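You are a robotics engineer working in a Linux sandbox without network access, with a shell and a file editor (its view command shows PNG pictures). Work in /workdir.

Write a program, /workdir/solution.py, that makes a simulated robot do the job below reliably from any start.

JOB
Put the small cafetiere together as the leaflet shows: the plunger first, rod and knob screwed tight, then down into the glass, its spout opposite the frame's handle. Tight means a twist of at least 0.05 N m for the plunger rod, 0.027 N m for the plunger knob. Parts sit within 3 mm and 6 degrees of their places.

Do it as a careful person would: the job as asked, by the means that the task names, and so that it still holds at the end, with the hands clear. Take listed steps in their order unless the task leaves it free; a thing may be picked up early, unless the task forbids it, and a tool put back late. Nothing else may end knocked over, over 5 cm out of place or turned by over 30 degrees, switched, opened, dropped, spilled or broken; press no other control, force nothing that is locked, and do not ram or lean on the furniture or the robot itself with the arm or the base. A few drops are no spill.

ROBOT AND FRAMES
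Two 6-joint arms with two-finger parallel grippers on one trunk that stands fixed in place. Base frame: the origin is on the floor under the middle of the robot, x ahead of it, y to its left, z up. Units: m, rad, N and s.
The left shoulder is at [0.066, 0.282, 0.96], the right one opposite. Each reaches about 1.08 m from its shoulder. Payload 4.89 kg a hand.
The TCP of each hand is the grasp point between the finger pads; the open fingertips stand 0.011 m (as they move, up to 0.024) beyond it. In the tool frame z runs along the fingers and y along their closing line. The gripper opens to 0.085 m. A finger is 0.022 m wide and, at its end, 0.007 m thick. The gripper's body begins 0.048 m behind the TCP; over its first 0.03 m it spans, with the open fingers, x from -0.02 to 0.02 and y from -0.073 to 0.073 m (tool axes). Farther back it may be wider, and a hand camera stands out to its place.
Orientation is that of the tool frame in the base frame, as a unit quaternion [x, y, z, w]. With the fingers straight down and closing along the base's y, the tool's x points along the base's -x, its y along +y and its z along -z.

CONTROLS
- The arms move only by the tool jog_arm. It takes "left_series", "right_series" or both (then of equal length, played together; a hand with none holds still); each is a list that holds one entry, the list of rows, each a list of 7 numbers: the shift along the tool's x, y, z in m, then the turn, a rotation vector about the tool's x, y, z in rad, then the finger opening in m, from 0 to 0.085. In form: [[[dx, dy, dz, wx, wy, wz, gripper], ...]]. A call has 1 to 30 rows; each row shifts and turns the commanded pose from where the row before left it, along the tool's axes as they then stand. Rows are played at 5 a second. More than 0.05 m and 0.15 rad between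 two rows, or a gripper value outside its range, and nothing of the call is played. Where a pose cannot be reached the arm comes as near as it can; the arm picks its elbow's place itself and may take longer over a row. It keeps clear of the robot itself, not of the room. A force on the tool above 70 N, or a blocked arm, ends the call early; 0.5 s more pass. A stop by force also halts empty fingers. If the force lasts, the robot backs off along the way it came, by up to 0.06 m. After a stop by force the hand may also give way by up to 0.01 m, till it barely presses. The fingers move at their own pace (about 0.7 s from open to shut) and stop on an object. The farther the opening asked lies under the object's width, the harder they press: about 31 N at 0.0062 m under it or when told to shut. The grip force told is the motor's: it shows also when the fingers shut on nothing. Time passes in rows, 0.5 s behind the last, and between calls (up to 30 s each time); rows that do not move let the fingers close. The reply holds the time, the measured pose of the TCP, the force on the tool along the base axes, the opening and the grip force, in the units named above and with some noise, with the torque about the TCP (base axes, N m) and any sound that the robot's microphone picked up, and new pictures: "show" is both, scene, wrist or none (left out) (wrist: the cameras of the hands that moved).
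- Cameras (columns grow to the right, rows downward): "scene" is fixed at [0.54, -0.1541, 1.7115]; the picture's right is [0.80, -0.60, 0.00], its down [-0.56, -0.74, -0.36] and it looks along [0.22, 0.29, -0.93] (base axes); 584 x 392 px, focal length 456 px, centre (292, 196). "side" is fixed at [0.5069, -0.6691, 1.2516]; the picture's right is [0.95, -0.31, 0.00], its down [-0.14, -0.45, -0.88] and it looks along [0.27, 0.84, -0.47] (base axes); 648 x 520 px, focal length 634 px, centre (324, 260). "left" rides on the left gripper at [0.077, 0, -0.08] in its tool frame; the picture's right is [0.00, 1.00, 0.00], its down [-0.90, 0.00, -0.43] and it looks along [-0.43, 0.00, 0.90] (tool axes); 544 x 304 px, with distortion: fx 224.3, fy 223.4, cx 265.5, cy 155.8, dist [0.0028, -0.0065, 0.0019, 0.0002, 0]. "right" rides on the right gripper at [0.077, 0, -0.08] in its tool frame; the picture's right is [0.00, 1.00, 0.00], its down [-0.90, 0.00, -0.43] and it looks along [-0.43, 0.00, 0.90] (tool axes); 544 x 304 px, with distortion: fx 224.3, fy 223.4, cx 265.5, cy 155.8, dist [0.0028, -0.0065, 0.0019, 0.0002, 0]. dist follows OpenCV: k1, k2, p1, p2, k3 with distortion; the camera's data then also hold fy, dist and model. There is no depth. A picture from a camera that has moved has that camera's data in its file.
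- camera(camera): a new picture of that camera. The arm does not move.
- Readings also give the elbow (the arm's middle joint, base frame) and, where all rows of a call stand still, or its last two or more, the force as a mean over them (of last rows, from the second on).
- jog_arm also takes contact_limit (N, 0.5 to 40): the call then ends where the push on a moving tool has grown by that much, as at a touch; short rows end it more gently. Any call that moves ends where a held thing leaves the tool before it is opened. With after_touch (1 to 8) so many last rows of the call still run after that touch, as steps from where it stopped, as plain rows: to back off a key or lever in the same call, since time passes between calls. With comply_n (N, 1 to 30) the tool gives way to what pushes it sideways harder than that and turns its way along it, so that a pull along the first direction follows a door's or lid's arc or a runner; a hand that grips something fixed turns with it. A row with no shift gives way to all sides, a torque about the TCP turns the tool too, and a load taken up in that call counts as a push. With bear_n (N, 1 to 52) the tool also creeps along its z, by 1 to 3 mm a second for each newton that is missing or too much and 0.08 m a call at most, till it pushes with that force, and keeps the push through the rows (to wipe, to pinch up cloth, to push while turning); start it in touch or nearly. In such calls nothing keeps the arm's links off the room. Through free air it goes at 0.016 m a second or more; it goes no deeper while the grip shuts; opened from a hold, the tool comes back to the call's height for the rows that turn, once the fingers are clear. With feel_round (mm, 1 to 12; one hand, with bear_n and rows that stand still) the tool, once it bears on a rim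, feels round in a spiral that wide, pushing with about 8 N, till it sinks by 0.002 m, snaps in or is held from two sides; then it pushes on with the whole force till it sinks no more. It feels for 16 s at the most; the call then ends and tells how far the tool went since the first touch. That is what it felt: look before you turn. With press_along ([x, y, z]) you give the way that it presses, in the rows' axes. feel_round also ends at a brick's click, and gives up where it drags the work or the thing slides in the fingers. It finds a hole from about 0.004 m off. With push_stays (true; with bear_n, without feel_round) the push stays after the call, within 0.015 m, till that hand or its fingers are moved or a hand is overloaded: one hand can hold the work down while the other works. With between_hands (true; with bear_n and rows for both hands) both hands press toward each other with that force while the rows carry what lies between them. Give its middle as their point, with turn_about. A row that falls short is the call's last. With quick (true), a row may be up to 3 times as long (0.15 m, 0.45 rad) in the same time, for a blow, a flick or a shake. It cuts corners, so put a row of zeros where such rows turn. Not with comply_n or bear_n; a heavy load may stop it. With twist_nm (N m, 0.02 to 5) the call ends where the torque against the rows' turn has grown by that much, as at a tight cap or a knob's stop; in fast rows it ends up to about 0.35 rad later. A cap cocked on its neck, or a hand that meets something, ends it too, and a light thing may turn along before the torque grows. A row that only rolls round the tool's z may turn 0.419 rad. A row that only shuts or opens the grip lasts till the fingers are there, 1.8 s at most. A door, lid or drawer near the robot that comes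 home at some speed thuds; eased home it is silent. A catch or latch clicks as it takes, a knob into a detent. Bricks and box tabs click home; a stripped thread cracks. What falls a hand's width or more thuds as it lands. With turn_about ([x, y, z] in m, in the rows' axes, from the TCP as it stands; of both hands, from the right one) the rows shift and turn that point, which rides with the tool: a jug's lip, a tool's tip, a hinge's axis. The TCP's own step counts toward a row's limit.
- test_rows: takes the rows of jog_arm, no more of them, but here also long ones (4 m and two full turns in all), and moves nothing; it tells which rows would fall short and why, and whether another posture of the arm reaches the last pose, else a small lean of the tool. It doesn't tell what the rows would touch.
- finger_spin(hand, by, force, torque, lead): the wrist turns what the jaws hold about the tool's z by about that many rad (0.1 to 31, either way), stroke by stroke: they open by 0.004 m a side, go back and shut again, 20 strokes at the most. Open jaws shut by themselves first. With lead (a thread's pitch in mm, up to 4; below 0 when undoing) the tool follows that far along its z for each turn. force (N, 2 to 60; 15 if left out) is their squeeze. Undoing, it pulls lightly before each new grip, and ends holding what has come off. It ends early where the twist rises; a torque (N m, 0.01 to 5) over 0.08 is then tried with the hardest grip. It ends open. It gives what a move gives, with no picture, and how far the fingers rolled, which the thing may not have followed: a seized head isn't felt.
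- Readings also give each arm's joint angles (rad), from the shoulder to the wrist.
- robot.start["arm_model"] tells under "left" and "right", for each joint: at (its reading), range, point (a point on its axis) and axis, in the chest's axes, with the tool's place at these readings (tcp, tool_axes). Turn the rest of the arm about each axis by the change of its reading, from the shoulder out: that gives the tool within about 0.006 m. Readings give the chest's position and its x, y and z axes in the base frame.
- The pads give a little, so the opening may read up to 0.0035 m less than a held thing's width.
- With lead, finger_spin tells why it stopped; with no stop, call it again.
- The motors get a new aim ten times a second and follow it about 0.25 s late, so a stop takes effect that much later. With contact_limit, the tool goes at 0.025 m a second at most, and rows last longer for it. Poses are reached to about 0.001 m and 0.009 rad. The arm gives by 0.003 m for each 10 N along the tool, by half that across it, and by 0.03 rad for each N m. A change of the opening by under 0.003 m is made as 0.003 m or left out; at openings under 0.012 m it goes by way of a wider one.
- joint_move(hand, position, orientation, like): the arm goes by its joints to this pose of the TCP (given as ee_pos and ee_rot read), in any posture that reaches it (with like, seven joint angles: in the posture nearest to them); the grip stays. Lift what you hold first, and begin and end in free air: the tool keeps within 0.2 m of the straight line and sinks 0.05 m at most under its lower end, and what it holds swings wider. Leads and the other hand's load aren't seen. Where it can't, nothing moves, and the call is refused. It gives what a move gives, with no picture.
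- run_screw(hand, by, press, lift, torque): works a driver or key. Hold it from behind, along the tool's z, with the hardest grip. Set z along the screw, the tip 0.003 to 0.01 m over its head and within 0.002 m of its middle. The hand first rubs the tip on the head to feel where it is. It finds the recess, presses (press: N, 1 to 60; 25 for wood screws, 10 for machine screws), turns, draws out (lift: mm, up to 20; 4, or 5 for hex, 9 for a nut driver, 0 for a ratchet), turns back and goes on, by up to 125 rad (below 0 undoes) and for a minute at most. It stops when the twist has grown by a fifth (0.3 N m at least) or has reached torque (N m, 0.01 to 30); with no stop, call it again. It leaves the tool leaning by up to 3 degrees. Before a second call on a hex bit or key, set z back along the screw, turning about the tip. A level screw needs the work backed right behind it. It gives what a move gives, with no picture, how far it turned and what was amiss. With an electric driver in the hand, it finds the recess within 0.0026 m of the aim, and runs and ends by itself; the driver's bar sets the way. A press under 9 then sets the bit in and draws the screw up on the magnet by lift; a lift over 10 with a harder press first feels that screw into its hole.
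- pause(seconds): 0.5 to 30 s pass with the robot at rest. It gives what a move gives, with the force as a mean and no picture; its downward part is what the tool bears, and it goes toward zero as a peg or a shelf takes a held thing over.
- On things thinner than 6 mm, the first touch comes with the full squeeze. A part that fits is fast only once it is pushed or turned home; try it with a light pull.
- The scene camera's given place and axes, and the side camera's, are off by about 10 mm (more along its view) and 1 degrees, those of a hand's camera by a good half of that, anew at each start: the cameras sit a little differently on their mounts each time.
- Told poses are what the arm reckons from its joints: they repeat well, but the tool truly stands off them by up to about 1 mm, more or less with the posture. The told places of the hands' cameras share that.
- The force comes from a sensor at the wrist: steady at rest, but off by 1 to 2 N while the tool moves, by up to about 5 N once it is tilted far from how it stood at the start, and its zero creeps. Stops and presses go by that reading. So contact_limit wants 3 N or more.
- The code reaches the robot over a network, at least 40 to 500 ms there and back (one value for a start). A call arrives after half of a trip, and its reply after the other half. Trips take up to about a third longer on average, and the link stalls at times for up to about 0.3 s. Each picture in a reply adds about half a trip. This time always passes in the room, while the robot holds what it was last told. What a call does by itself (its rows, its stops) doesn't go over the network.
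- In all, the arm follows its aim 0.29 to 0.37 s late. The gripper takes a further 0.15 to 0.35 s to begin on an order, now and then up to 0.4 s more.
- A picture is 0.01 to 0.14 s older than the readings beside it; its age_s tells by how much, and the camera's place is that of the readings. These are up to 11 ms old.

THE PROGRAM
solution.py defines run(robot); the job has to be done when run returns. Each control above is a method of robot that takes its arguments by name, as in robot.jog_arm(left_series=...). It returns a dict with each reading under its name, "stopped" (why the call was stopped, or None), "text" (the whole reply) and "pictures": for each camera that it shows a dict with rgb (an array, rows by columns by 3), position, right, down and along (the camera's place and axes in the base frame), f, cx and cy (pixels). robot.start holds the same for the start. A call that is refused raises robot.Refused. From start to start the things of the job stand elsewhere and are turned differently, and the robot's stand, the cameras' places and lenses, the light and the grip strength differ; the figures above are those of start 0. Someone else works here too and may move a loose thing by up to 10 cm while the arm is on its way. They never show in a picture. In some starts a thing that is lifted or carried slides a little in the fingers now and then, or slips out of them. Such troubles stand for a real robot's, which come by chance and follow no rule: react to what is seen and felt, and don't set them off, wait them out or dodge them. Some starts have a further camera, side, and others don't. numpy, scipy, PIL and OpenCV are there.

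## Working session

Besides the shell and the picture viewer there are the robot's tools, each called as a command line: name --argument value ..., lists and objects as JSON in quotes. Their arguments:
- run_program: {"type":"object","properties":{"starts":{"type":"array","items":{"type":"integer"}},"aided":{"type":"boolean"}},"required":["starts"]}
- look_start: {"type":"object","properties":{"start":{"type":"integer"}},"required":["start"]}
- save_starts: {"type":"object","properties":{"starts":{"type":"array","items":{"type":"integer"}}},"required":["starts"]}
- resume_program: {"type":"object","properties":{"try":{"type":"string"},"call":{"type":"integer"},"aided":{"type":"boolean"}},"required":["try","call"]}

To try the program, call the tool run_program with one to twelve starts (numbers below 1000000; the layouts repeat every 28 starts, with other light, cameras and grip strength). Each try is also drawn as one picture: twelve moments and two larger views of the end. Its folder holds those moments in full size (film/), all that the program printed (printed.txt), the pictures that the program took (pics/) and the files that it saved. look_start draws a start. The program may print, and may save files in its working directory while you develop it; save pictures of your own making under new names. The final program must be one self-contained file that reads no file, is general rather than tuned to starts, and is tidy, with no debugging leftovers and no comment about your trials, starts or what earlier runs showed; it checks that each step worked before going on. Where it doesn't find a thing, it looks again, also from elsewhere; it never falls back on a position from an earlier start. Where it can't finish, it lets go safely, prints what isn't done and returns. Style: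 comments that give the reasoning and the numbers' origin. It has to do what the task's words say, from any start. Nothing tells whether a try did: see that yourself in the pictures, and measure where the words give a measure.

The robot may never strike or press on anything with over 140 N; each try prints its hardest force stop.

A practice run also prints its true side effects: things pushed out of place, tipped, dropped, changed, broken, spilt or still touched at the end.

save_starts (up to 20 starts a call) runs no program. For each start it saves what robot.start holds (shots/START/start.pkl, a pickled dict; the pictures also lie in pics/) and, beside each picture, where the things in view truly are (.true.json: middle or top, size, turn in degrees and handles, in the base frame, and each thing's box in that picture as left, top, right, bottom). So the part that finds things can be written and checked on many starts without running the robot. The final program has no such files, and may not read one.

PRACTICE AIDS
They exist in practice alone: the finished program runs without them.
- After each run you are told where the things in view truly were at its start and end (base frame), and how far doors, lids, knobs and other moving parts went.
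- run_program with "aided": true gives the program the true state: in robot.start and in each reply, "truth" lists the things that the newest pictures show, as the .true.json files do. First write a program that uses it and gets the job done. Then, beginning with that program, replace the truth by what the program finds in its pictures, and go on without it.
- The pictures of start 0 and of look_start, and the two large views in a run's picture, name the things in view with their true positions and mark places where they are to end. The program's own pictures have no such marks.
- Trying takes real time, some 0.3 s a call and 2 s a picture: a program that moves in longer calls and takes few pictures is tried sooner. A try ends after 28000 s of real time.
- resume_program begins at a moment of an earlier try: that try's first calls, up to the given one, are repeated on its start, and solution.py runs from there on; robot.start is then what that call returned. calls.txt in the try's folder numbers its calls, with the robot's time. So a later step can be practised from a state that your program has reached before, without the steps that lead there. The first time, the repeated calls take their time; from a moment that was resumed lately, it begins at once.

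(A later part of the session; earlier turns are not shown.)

```bash
cd /workdir; ls; wc -l src/*.py
```

```text
__pycache__
dev
pics
runs
shots
solution.py
src
start0
tools
view
  260 src/a_geometry.py
  191 src/b_vision.py
  278 src/c_scene.py
  227 src/d_arm.py
  176 src/e_plan.py
  578 src/f_job.py
 1710 total
```

```bash
cd /workdir; cat src/a_geometry.py src/b_vision.py
```

```text
"""Put the small cafetiere together as its leaflet shows.

The leaflet's order: cross plate, fine filter, coarse filter, spiral plate, rod
(screwed tight), lid strainer, domed lid, knob (screwed tight); the plunger down
into the glass; the glass into the frame, its spout opposite the handle.

Only the two hand cameras are used. Every part is a solid of revolution, so one
routine finds them all: it draws the part's outline into the pictures and slides
it onto the edges there. Lengths are in m, angles in rad, forces in N.
"""
import copy
import functools
import itertools

import cv2
import numpy as np
from scipy import ndimage
from scipy.spatial.transform import Rotation

UP = np.array([0.0, 0.0, 1.0])
TABLE = 0.740                  # height of the bench top
BOARD = TABLE + 0.018          # the drying rack's board
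PEGS = TABLE + 0.028           # underside of a disc on one of the rack's pegs


class Trouble(Exception):
    """A step did not work; the text says what was seen or felt."""


def turn(vector):
    return Rotation.from_rotvec(vector).as_matrix()


def rotvec(matrix):
    return Rotation.from_matrix(matrix).as_rotvec()


def wrap(angle):
    return (angle + np.pi) % (2 * np.pi) - np.pi


def unit(vector):
    return vector / np.linalg.norm(vector, axis=-1, keepdims=True)


def tipped(axis):
    """The shortest rotation that takes the vertical to this axis."""
    side = np.cross(UP, axis)
    return turn(side / max(np.linalg.norm(side), 1e-9) * np.arccos(np.clip(axis[2], -1, 1)))


def level(point, z):
    return np.array([point[0], point[1], z])


def apart(a, b):
    """Distance between two points as seen from above."""
    return float(np.hypot(a[0] - b[0], a[1] - b[1]))


# ---------------------------------------------------------------- the parts

class Shape:
    """A solid of revolution, given in mm as measured in close-up pictures.

    profile: (radius, height) from the foot to the top. rings: further circles
    that show from above. hollow: one sees through it, so nothing is hidden.
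    sunk: how deep it stands in a hole, out of sight.
    """

    def __init__(self, profile, rings=(), hollow=False, sunk=0):
        self.profile = np.array([(0, profile[0][1]), *profile, (0, profile[-1][1])]) / 1000
        self.rings = np.array(rings).reshape(-1, 2) / 1000
        self.hollow, self.sunk = hollow, sunk / 1000
        self.radius, self.height = self.profile.max(axis=0)

    def outline(self, eye, step):
        """Points and tangents of the edges that show from eye (all in the part's frame)."""
        far, bearing = np.hypot(eye[0], eye[1]), np.arctan2(eye[1], eye[0])
        points, tangents = [], []

        def circle(r, z):
            a = np.linspace(0, 2 * np.pi, max(12, int(2 * np.pi * r / step)), endpoint=False)
            c, s = np.cos(a + bearing), np.sin(a + bearing)
            return np.cos(a), np.c_[r * c, r * s, z + 0 * a], np.c_[-s, c, 0 * a]

        for before, (r, z), after in zip(self.profile, self.profile[1:], self.profile[2:]):
            low, high = unit((r, z) - before), unit(after - (r, z))
            cos, p, t = circle(r, z)
            faces = [d[1] * (far * cos - r) - d[0] * (eye[2] - z) > 0 for d in (low, high)]
            sharp, ridge = low @ high < 0.7, low[0] * high[1] - low[1] * high[0] > 0
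            # A circle shows where it is the silhouette, or a sharp corner between two faces in view.
            keep = (ridge & (faces[0] ^ faces[1])) | (sharp & (faces[0] & faces[1] | self.hollow))
            points.append(p[keep]), tangents.append(t[keep])
        for r, z in self.rings:
            _, p, t = circle(r, z)
            points.append(p), tangents.append(t)
        # Where the line of sight grazes a cylinder or cone, its side shows as a straight edge. That tells
        # nothing about the distance, so close up it gets few points, lest it outvote the circles.
        for (r0, z0), (r1, z1) in zip(self.profile, self.profile[1:]):
            count = round(np.hypot(r1 - r0, z1 - z0) / max(step, 0.005))
            cos = (r0 + (r1 - r0) * (eye[2] - z0) / (z1 - z0)) / max(far, 1e-6) if z1 > z0 else 2
            if count and abs(cos) < 1:
                for a in bearing + np.arccos(cos) * np.array([1, -1]):
                    ends = np.array([[r * np.cos(a), r * np.sin(a), z] for r, z in ((r0, z0), (r1, z1))])
                    along = ends[1] - ends[0]
                    points.append(ends[0] + (np.arange(count)[:, None] + 0.5) / count * along)
                    tangents.append(np.tile(unit(along), (count, 1)))
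        points, tangents = np.vstack(points), np.vstack(tangents)
        if self.hollow:
            return points, tangents
        rays = points[:, None] + unit(eye - points)[:, None] * np.geomspace(0.001, 0.06, 14)[:, None]
        wall = np.interp(rays[..., 2], self.profile[:, 1], self.profile[:, 0], left=0, right=0)
        seen = (np.hypot(rays[..., 0], rays[..., 1]) > wall - 0.0004).all(axis=1) & (points[:, 2] >= self.sunk)
        return points[seen], tangents[seen]

    def carrying(self, part, z):
        """The shape of this one with a part slid onto it, the part's foot at height z."""
        own = self.profile[1:-1]
        cuts = [(np.interp(h, own[:, 1], own[:, 0]), h) for h in (z - 1e-5, z + part.height + 1e-5)]
        above = [cuts[1], *own[own[:, 1] > cuts[1][1]]] if cuts[1][1] < self.height else []
        profile = [*own[own[:, 1] < cuts[0][1]], cuts[0], *(part.profile[1:-1] + (0, z)), *above]
        return Shape(np.array(profile) * 1000, np.vstack([self.rings, part.rings + (0, z)]) * 1000)

    def skin(self):
        """Points on the surface, for clearance checks and for masking it in a picture."""
        length = np.r_[0, np.cumsum(np.linalg.norm(np.diff(self.profile, axis=0), axis=1))]
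        at = np.union1d(length, np.arange(0, length[-1], 0.01))
        r, z = (np.r_[np.interp(at, length, column), ring][:, None] for column, ring in zip(self.profile.T, self.rings.T))
        a = np.linspace(0, 2 * np.pi, 20, endpoint=False)
        return np.stack([r * np.cos(a), r * np.sin(a), z + 0 * a], -1).reshape(-1, 3)


CROSS, FINE, COARSE, SPIRAL = "cross plate", "fine filter", "coarse filter", "spiral plate"
ROD, STRAINER, DOME, KNOB = "plunger rod", "lid strainer", "domed lid", "plunger knob"
GLASS, FRAME = "cafetiere glass", "cafetiere frame"
LEANERS = (CROSS, STRAINER, DOME)       # flat and loose, so they may lie against the rack's edge
SHAPES = {
    CROSS: Shape([(29.5, 0), (29.5, 6), (2.5, 6), (2.5, 27)], rings=[(26, 6)]),
    FINE: Shape([(29.5, 0), (29.5, 3)]),
    COARSE: Shape([(29.5, 0), (29.5, 3)]),
    SPIRAL: Shape([(29.5, 0), (29.5, 6)], rings=[(26, 6)]),
    ROD: Shape([(6.5, 0), (6.5, 17), (3, 17), (3, 139), (2.2, 139), (2.2, 149)], sunk=14),
    STRAINER: Shape([(28.5, 0), (28.5, 12), (34.5, 12), (34.5, 13.7), (9.7, 15), (9.7, 25)], rings=[(3, 25)]),
    DOME: Shape([(35.5, 0), (35.5, 2.5), (24, 9), (11.5, 13.2), (11.5, 23)], rings=[(3, 23)]),
    KNOB: Shape([(8, 0), (12.5, 6), (12.5, 15), (9, 21), (4, 23)]),
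    GLASS: Shape([(34, 0), (34, 130)], hollow=True),
    FRAME: Shape([(38, 90)], rings=[(35.5, 90), (34.5, 7)], hollow=True),      # its sides mirror the bench
}
# The frame's handle is a tube; its middle runs through these points (radius, height).
HANDLE = np.array([(46, 82.5), (62, 82.5), (71, 79), (76, 70), (74, 31), (71, 24), (63, 19.5), (46, 15)]) / 1000
HANDLE_RADIUS = 0.0055

# Height of each part's foot in the finished plunger, which stands on its cross plate.
SEATS = {FINE: 0.006, COARSE: 0.009, SPIRAL: 0.012, ROD: 0.018, STRAINER: 0.0335, DOME: 0.0485, KNOB: 0.1575}
# The glass with the plunger in it: the lid lies on its rim, the knob stands just over the lid.
LID = 0.1325
FILLED = SHAPES[GLASS].carrying(SHAPES[DOME], LID).carrying(SHAPES[KNOB], 0.1625)
GLASS_FLOOR = 0.004            # what the plunger stands on in the glass
FRAME_FLOOR = 0.008            # what the glass stands on in the frame


def built(parts):
    """The shape of the cross plate with these parts on it."""
    return functools.reduce(lambda stack, part: stack.carrying(SHAPES[part], SEATS[part]), parts, SHAPES[CROSS])


class Thing:
    """A part and where it is: the middle of its underside, its axis, and for
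    the glass and the frame the bearing of spout or handle."""

    def __init__(self, name, foot, axis=UP, bearing=None, shape=None):
        self.name, self.shape = name, shape or SHAPES[name]
        self.foot, self.axis, self.bearing = np.array(foot, float), np.array(axis, float), bearing
        self.support = 0.0     # share of its outline that was found in the pictures

    def moved(self, foot, axis=None):
        return Thing(self.name, foot, self.axis if axis is None else axis, self.bearing, self.shape)

    def facing(self, bearing):
        return Thing(self.name, self.foot, self.axis, bearing, self.shape)

    def twisted(self, twist):
        bearing = None if self.bearing is None else self.bearing + twist[5]
        return Thing(self.name, self.foot + twist[:3], turn(twist[3:]) @ self.axis, bearing, self.shape)

    @property
    def handled(self):
        """Is this the frame, with its handle's bearing known?"""
        return self.name == FRAME and self.bearing is not None

    def handle(self, eye):
        """Points and tangents of the handle's two edges as they show from eye."""
        line = np.vstack([np.linspace(a, b, 1 + int(np.linalg.norm(b - a) / 0.003), endpoint=False)
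                          for a, b in zip(HANDLE, HANDLE[1:])])
        line = self.foot + line @ [[np.cos(self.bearing), np.sin(self.bearing), 0], UP]
        tangents = unit(np.gradient(line, axis=0))
        sides = np.cross(tangents, unit(eye - line))
        clear = np.linalg.norm(sides, axis=1) > 0.4        # a piece that points at the eye has no edges of its own
        return np.vstack([(line + k * HANDLE_RADIUS * unit(sides))[clear] for k in (1, -1)]), np.tile(tangents[clear], (2, 1))

    @property
    def top(self):
        return self.foot[2] + self.shape.height

    def columns(self):
        """Upright cylinders (x, y, radius, top) that enclose it."""
        profile = self.shape.profile
        steps = [(r, z) for r, z in profile[1:-1] if not ((profile[:, 0] >= r) & (profile[:, 1] > z)).any()]
        lean = np.hypot(*self.axis[:2])
        columns = [(*(self.foot + z * self.axis)[:2], r, self.foot[2] + z + r * lean) for r, z in steps]
        if self.handled:               # its feet reach out 0.048, its handle 0.084
            way = np.array([np.cos(self.bearing), np.sin(self.bearing)])
            columns += [(*self.foot[:2], 0.048, TABLE + 0.015)]
            columns += [(*(self.foot[:2] + r * way), 0.010, self.top) for r in (0.046, 0.06, 0.075)]
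        return columns

    def world(self, points):
        return self.foot + np.asarray(points) @ tipped(self.axis).T


# ---------------------------------------------------------------- the gripper

def fingertip(opening):
    """How far the fingertips stand beyond the TCP: 0.011 when open, up to 0.024 as the
    fingers swing shut on their links, which are 0.0575 long."""
    return float(np.sqrt(0.0575 ** 2 - (opening / 2 - 0.00565) ** 2) - 0.0331)


def pad_edges(opening):
    """Points and tangents (tool frame) of the edges of both finger pads that the hand's camera sees."""
    near, far = 0.00905, -0.01045      # the pad's two sides; these sizes were measured in the hands' pictures
    y0, y1, z1 = opening / 2, opening / 2 + 0.00817, fingertip(opening)
    z0 = z1 - 0.0351
    lines = [((near, y0, z1), (near, y1, z1), 5), ((near, y0, z1), (far, y0, z1), 8), ((far, y0, z1), (far, y0, z0), 14),
             ((near, y1, z1), (near, y1, z0), 8), ((near, y0 + 0.002, z0), (near, y1, z0), 4)]
    points = np.vstack([np.linspace(a, b, n + 4)[2:-2] for a, b, n in lines])
    tangents = np.vstack([np.tile(unit(np.subtract(b, a)), (n, 1)) for a, b, n in lines])
    return tuple(np.vstack([a, a * (1, -1, 1)]) for a in (points, tangents))


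def gripper_blocks(opening):
    """The hand as tapering blocks, each by its 8 corners in the tool frame; the fingers come first.
    The sizes are the robot's data, completed from pictures of the hand."""
    gap, tip = opening / 2, fingertip(opening)
    knuckle = np.interp(opening, [0, 0.06, 0.085], [0.063, 0.072, 0.078])

    def block(*ends):
        return np.array([[[(x, y, z) for y in ys] for x in xs] for z, xs, ys in ends])

    pad, wide = (-0.011, 0.011), (-0.02, 0.02)
    finger = [block((tip, pad, (gap, gap + 0.007)), (tip - 0.006, pad, (gap, gap + 0.007))),
              block((tip - 0.006, pad, (gap, gap + 0.014)), (tip - 0.038, pad, (gap, gap + 0.015))),
              block((tip - 0.038, (-0.018, 0.018), (gap, gap + 0.026)), (-0.055, wide, (0.012, knuckle)))]
    boxes = [(-0.048, -0.055, wide, (-0.04, 0.04)), (-0.055, -0.095, wide, (-knuckle, knuckle)),
             (-0.095, -0.19, (-0.038, 0.038), (-0.038, 0.038)),
             (-0.085, -0.125, (0.04, 0.10), (-0.015, 0.015)),           # camera and its bracket
             (-0.085, -0.125, (-0.058, -0.032), (-0.018, 0.018))]       # box on the other side
    return (finger + [b * (1, -1, 1) for b in finger]
            + [block((z0, xs, ys), (z1, xs, ys)) for z0, z1, xs, ys in boxes])


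# ---------------------------------------------------------------- pictures

class View:
    """One picture of an arm's camera. mount is that camera's error (shift and turn along
    its own axes); all its views share the array, so a calibration corrects them all."""

    def __init__(self, picture, arm):
        self.mount, self.tcp, self.tool, self.opening = arm.mount, arm.pose.tcp, arm.pose.tool, arm.opening
        self.told_eye, self.told_axes = arm.pose.world(arm.eye), self.tool @ arm.eye_axes
        self.focal = np.array([picture["f"], picture["fy"]])
        self.centre = np.array([picture["cx"], picture["cy"]])
        self.dist = picture["dist"]
        self.rgb = cv2.GaussianBlur(picture["rgb"].astype(np.float32), (0, 0), 0.6)
        self.gx, self.gy = (cv2.Scharr(self.rgb, cv2.CV_32F, *d, scale=1 / 32) for d in ((1, 0), (0, 1)))
        self.slope = np.sqrt((self.gx ** 2 + self.gy ** 2).mean(axis=2))
        self.noise = max(float(np.median(self.slope)), 0.4)   # most of a picture is plain bench
        self.bench = None                                     # its colour; see tint
        self.aim()

    def aim(self):
        """Place the camera by the present calibration and mask the fingers."""
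        self.eye = self.told_eye + self.told_axes @ self.mount[:3]
        self.axes = self.told_axes @ turn(self.mount[3:])
        self.free = np.zeros(self.slope.shape, np.float32)
        self.free[3:-3, 3:-3] = 1
        for block in gripper_blocks(self.opening)[:6]:
            self.hide(self.tcp + block.reshape(-1, 3) @ self.tool.T)

    def hide(self, points):
        hull = cv2.convexHull(np.round(self.project(points)).clip(-4000, 4000).astype(np.int32))
        cv2.fillConvexPoly(self.free, hull, 0)
        cv2.polylines(self.free, [hull], True, 0, 6)

    def without(self, points):
        """This view, less what lies behind these points."""
        view = copy.copy(self)
        view.free = self.free.copy()
        view.hide(points)
        return view

    def project(self, points):
        p = (points - self.eye) @ self.axes
        depth = np.maximum(p[..., 2], 1e-3)
        x, y = (p[..., 0] / depth).clip(-3, 3), (p[..., 1] / depth).clip(-3, 3)
        k1, k2, p1, p2, k3 = self.dist
        r2 = np.minimum(x * x + y * y, 2.5)              # the lens model holds only within the picture
        radial = 1 + r2 * (k1 + r2 * (k2 + r2 * k3))
        bent = np.stack([x * radial + 2 * p1 * x * y + p2 * (r2 + 2 * x * x),
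                         y * radial + 2 * p2 * x * y + p1 * (r2 + 2 * y * y)], -1)
        return bent * self.focal + self.centre

    @staticmethod
    def sample(image, pixels):
        """Values of an image at pixels (any array of them), zero outside."""
        grid = (pixels[None] if pixels.ndim == 2 else pixels).astype(np.float32)
        values = cv2.remap(image, grid[..., 0], grid[..., 1], cv2.INTER_LINEAR)
        return values[0] if pixels.ndim == 2 else values

    def colours(self, points):
        """Colours at points in the room, NaN where the picture does not show them."""
        pixels = self.project(points)
        return np.where(self.sample(self.free, pixels)[..., None] > 0.99, self.sample(self.rgb, pixels), np.nan)

    def outline(self, thing):
        """The thing's edge points that this picture shows: room points, pixels and
        edge normals, and the share of the whole outline that they make up."""
        axes = tipped(thing.axis)
        eye = (self.eye - thing.foot) @ axes
        pixel = np.linalg.norm(eye - UP * thing.shape.height / 2) / self.focal[0]
        points, tangents = thing.shape.outline(eye, max(2.5 * pixel, 0.002))
        pieces = [(thing.foot + points @ axes.T, tangents @ axes.T), *([thing.handle(self.eye)] if thing.handled else [])]
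        points, pixels, normals = self.trace(*map(np.vstack, zip(*pieces)))
        shown = self.sample(self.free, pixels) > 0.99
        return points[shown], pixels[shown], normals[shown], shown.mean()

    def share(self, thing, shift):
        """The share of the thing's outline that would show if the hand stood elsewhere by this shift."""
        return self.outline(thing.moved(thing.foot - shift))[3]

    def trace(self, points, tangents):
        pixels = self.project(points)
        return points, pixels, unit(self.project(points + 2e-4 * tangents) - pixels + 1e-9)[:, ::-1] * (1, -1)

    def pads(self):
        points, tangents = pad_edges(self.opening)
        return self.trace(self.tcp + points @ self.tool.T, tangents @ self.tool.T)

    def edge_strength(self, pixels, normals):
        """0 to 1: is there an edge with this normal? A faint edge counts like a bright
        one, or the glass and the grey metal would lose against every highlight."""
        gx, gy = self.sample(self.gx, pixels), self.sample(self.gy, pixels)
        nx, ny = normals[..., :1], normals[..., 1:]
        across = np.sqrt(((gx * nx + gy * ny) ** 2).mean(axis=-1))
        along = np.sqrt(((gy * nx - gx * ny) ** 2).mean(axis=-1))
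        clear = np.maximum(across - 1.5 * along - self.noise, 0)
        return clear / (clear + 1.5 * self.noise), across

    def edges(self, outline, reach, strongest=False):
        """Match an outline to the nearest (or strongest) edges within reach pixels. Gives the room
        points, how their pixels move across the edge with them, the distances and their weights."""
        points, pixels, normals = outline[:3]
        if len(points) < 8:
            return np.zeros((0, 3)), np.zeros((0, 3)), np.zeros(0), np.zeros(0)
        steps = np.arange(-reach - 1, reach + 1.1, 0.5)
        strength, slope = self.edge_strength(pixels[:, None] + steps[:, None] * normals[:, None], normals[:, None])
        left, middle, right = slope[:, :-2], slope[:, 1:-1], slope[:, 2:]
        merit = ((middle > left) & (middle >= right)) * strength[:, 1:-1]
        best = np.arange(len(points)), (merit * (middle if strongest else np.exp(-(steps[1:-1] / reach) ** 2))).argmax(axis=1)
        bend = np.minimum(left[best] - 2 * middle[best] + right[best], -1e-6)
        offsets = steps[1:-1][best[1]] + (0.25 * (left[best] - right[best]) / bend).clip(-0.5, 0.5)
        rates = np.stack([((self.project(points + d) - pixels) * normals).sum(axis=1) / 1e-4
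                          for d in 1e-4 * np.eye(3)], axis=1)
        return points, rates, offsets, merit[best]


def twist_rates(points, rates, pivot):
    """How edge pixels move with a shift and with a turn about the pivot."""
    return np.hstack([rates, np.cross(points - pivot, rates)])


def trust(offsets, weights, reach):
    """Least-squares weights that let stray edges fade out; a good edge lies within about 0.4 pixel."""
    return weights / (1 + (offsets / (0.2 * reach + 0.1)) ** 2) ** 2 / 0.4 ** 2


def fit(thing, views, freedom=None, reaches=(4, 3, 2, 1.5, 1.5)):
    """Slide a thing's outline onto the edges of the views. Each row of freedom is a way in which it may be
    off, and about how far: a shift and a turn about its foot. Without it, it stays on what it rests on."""
    if freedom is None:
        leans = thing.axis[2] < 1 - 1e-6
        freedom = np.diag([0.01, 0.01, 0.002, 0.08, 0.08, 0.1])[[True, True, leans, leans, leans, thing.handled]]
    thing, off = thing.moved(thing.foot), np.zeros(len(freedom))
    for reach in reaches:
        points, rates, offsets, weights = map(np.concatenate, zip(*(v.edges(v.outline(thing), reach) for v in views)))
        if len(points) < 8:
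            return thing
        rates = twist_rates(points, rates, thing.foot) @ freedom.T
        weighted = rates.T * trust(offsets, weights, reach)
        step = np.linalg.solve(weighted @ rates + np.eye(len(off)), weighted @ offsets - off)
        off += step
        thing = thing.twisted(step @ freedom)
    thing.support = float(np.mean(weights * np.exp(-((offsets - rates @ step) / 0.9) ** 2)))
    return thing


def locate(thing, views, spread):
    """Fit the thing within spread of its place, at its height. Ringed parts match their own outline in more
    than one way, so the three likeliest places are all tried; of like fits the nearest is taken."""
    pixel = min(np.linalg.norm(v.eye - thing.foot) / v.focal[0] for v in views)
    count = min(int(spread / (1.3 * pixel)) + 1, 25)
    x, y = np.mgrid[-count:count + 1, -count:count + 1] * spread / count
    shifts, score = np.stack([x, y, 0 * x], -1), np.zeros(x.shape)
    for view in views:
        points, _, normals, _ = view.outline(thing)
        if len(points):
            points, normals = (a[::1 + len(points) // 120] for a in (points, normals))
            pixels = view.project(points + shifts.reshape(-1, 1, 3))
            score += view.edge_strength(pixels, normals[None])[0].sum(axis=1).reshape(x.shape)
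    score *= np.hypot(x, y) <= spread
    peaks = (score == ndimage.maximum_filter(score, 3)) & (score > 0.7 * score.max())
    starts = [0 * UP, *shifts[peaks][np.argsort(-score[peaks])[:3]]]
    fits = [fit(thing.moved(thing.foot + shift), views) for shift in starts]
    return max(fits, key=lambda t: t.support - 10 * apart(t.foot, thing.foot))


def calibrate(views):
    """Correct one camera's mount by the finger pads, whose place in the hand is known. That makes it
    exact where it counts, at the fingers: a few tenths of a mm there, 1 to 2 mm across the bench."""
    mount, line = views[0].mount, np.arange(-0.015, 0.0151, 0.001)
    shifts = np.array(list(itertools.product(line, line, line[::2])))
    score = 0
    for view in views:
        points, _, normals = (a[::2] for a in view.pads())
        pixels = view.project(points - (shifts @ view.told_axes.T)[:, None])
        score = score + view.edge_strength(pixels, normals[None])[0].mean(axis=1)
    mount[:3] += shifts[np.argmax(score)]
    prior = np.diag(1 / np.r_[[0.005] * 3, [0.008] * 3] ** 2)      # the robot's data: about 6 mm, 0.6 degrees
    for reach in (5, 5, 4, 3, 3, 2.5, 2, 2, 2):
        normal, pull = prior.copy(), -prior @ mount
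        for view in views:
            view.aim()
            points, rates, offsets, weights = view.edges(view.pads(), reach, strongest=True)
            twist = twist_rates(points, rates, view.eye)
            rates = -np.hstack([twist[:, :3] @ view.told_axes, twist[:, 3:] @ view.told_axes])
            weighted = rates.T * trust(offsets, weights, 1.5 * reach)
            normal, pull = normal + weighted @ rates, pull + weighted @ offsets
        mount += np.linalg.solve(normal, pull)
    for view in views:
        view.aim()
```

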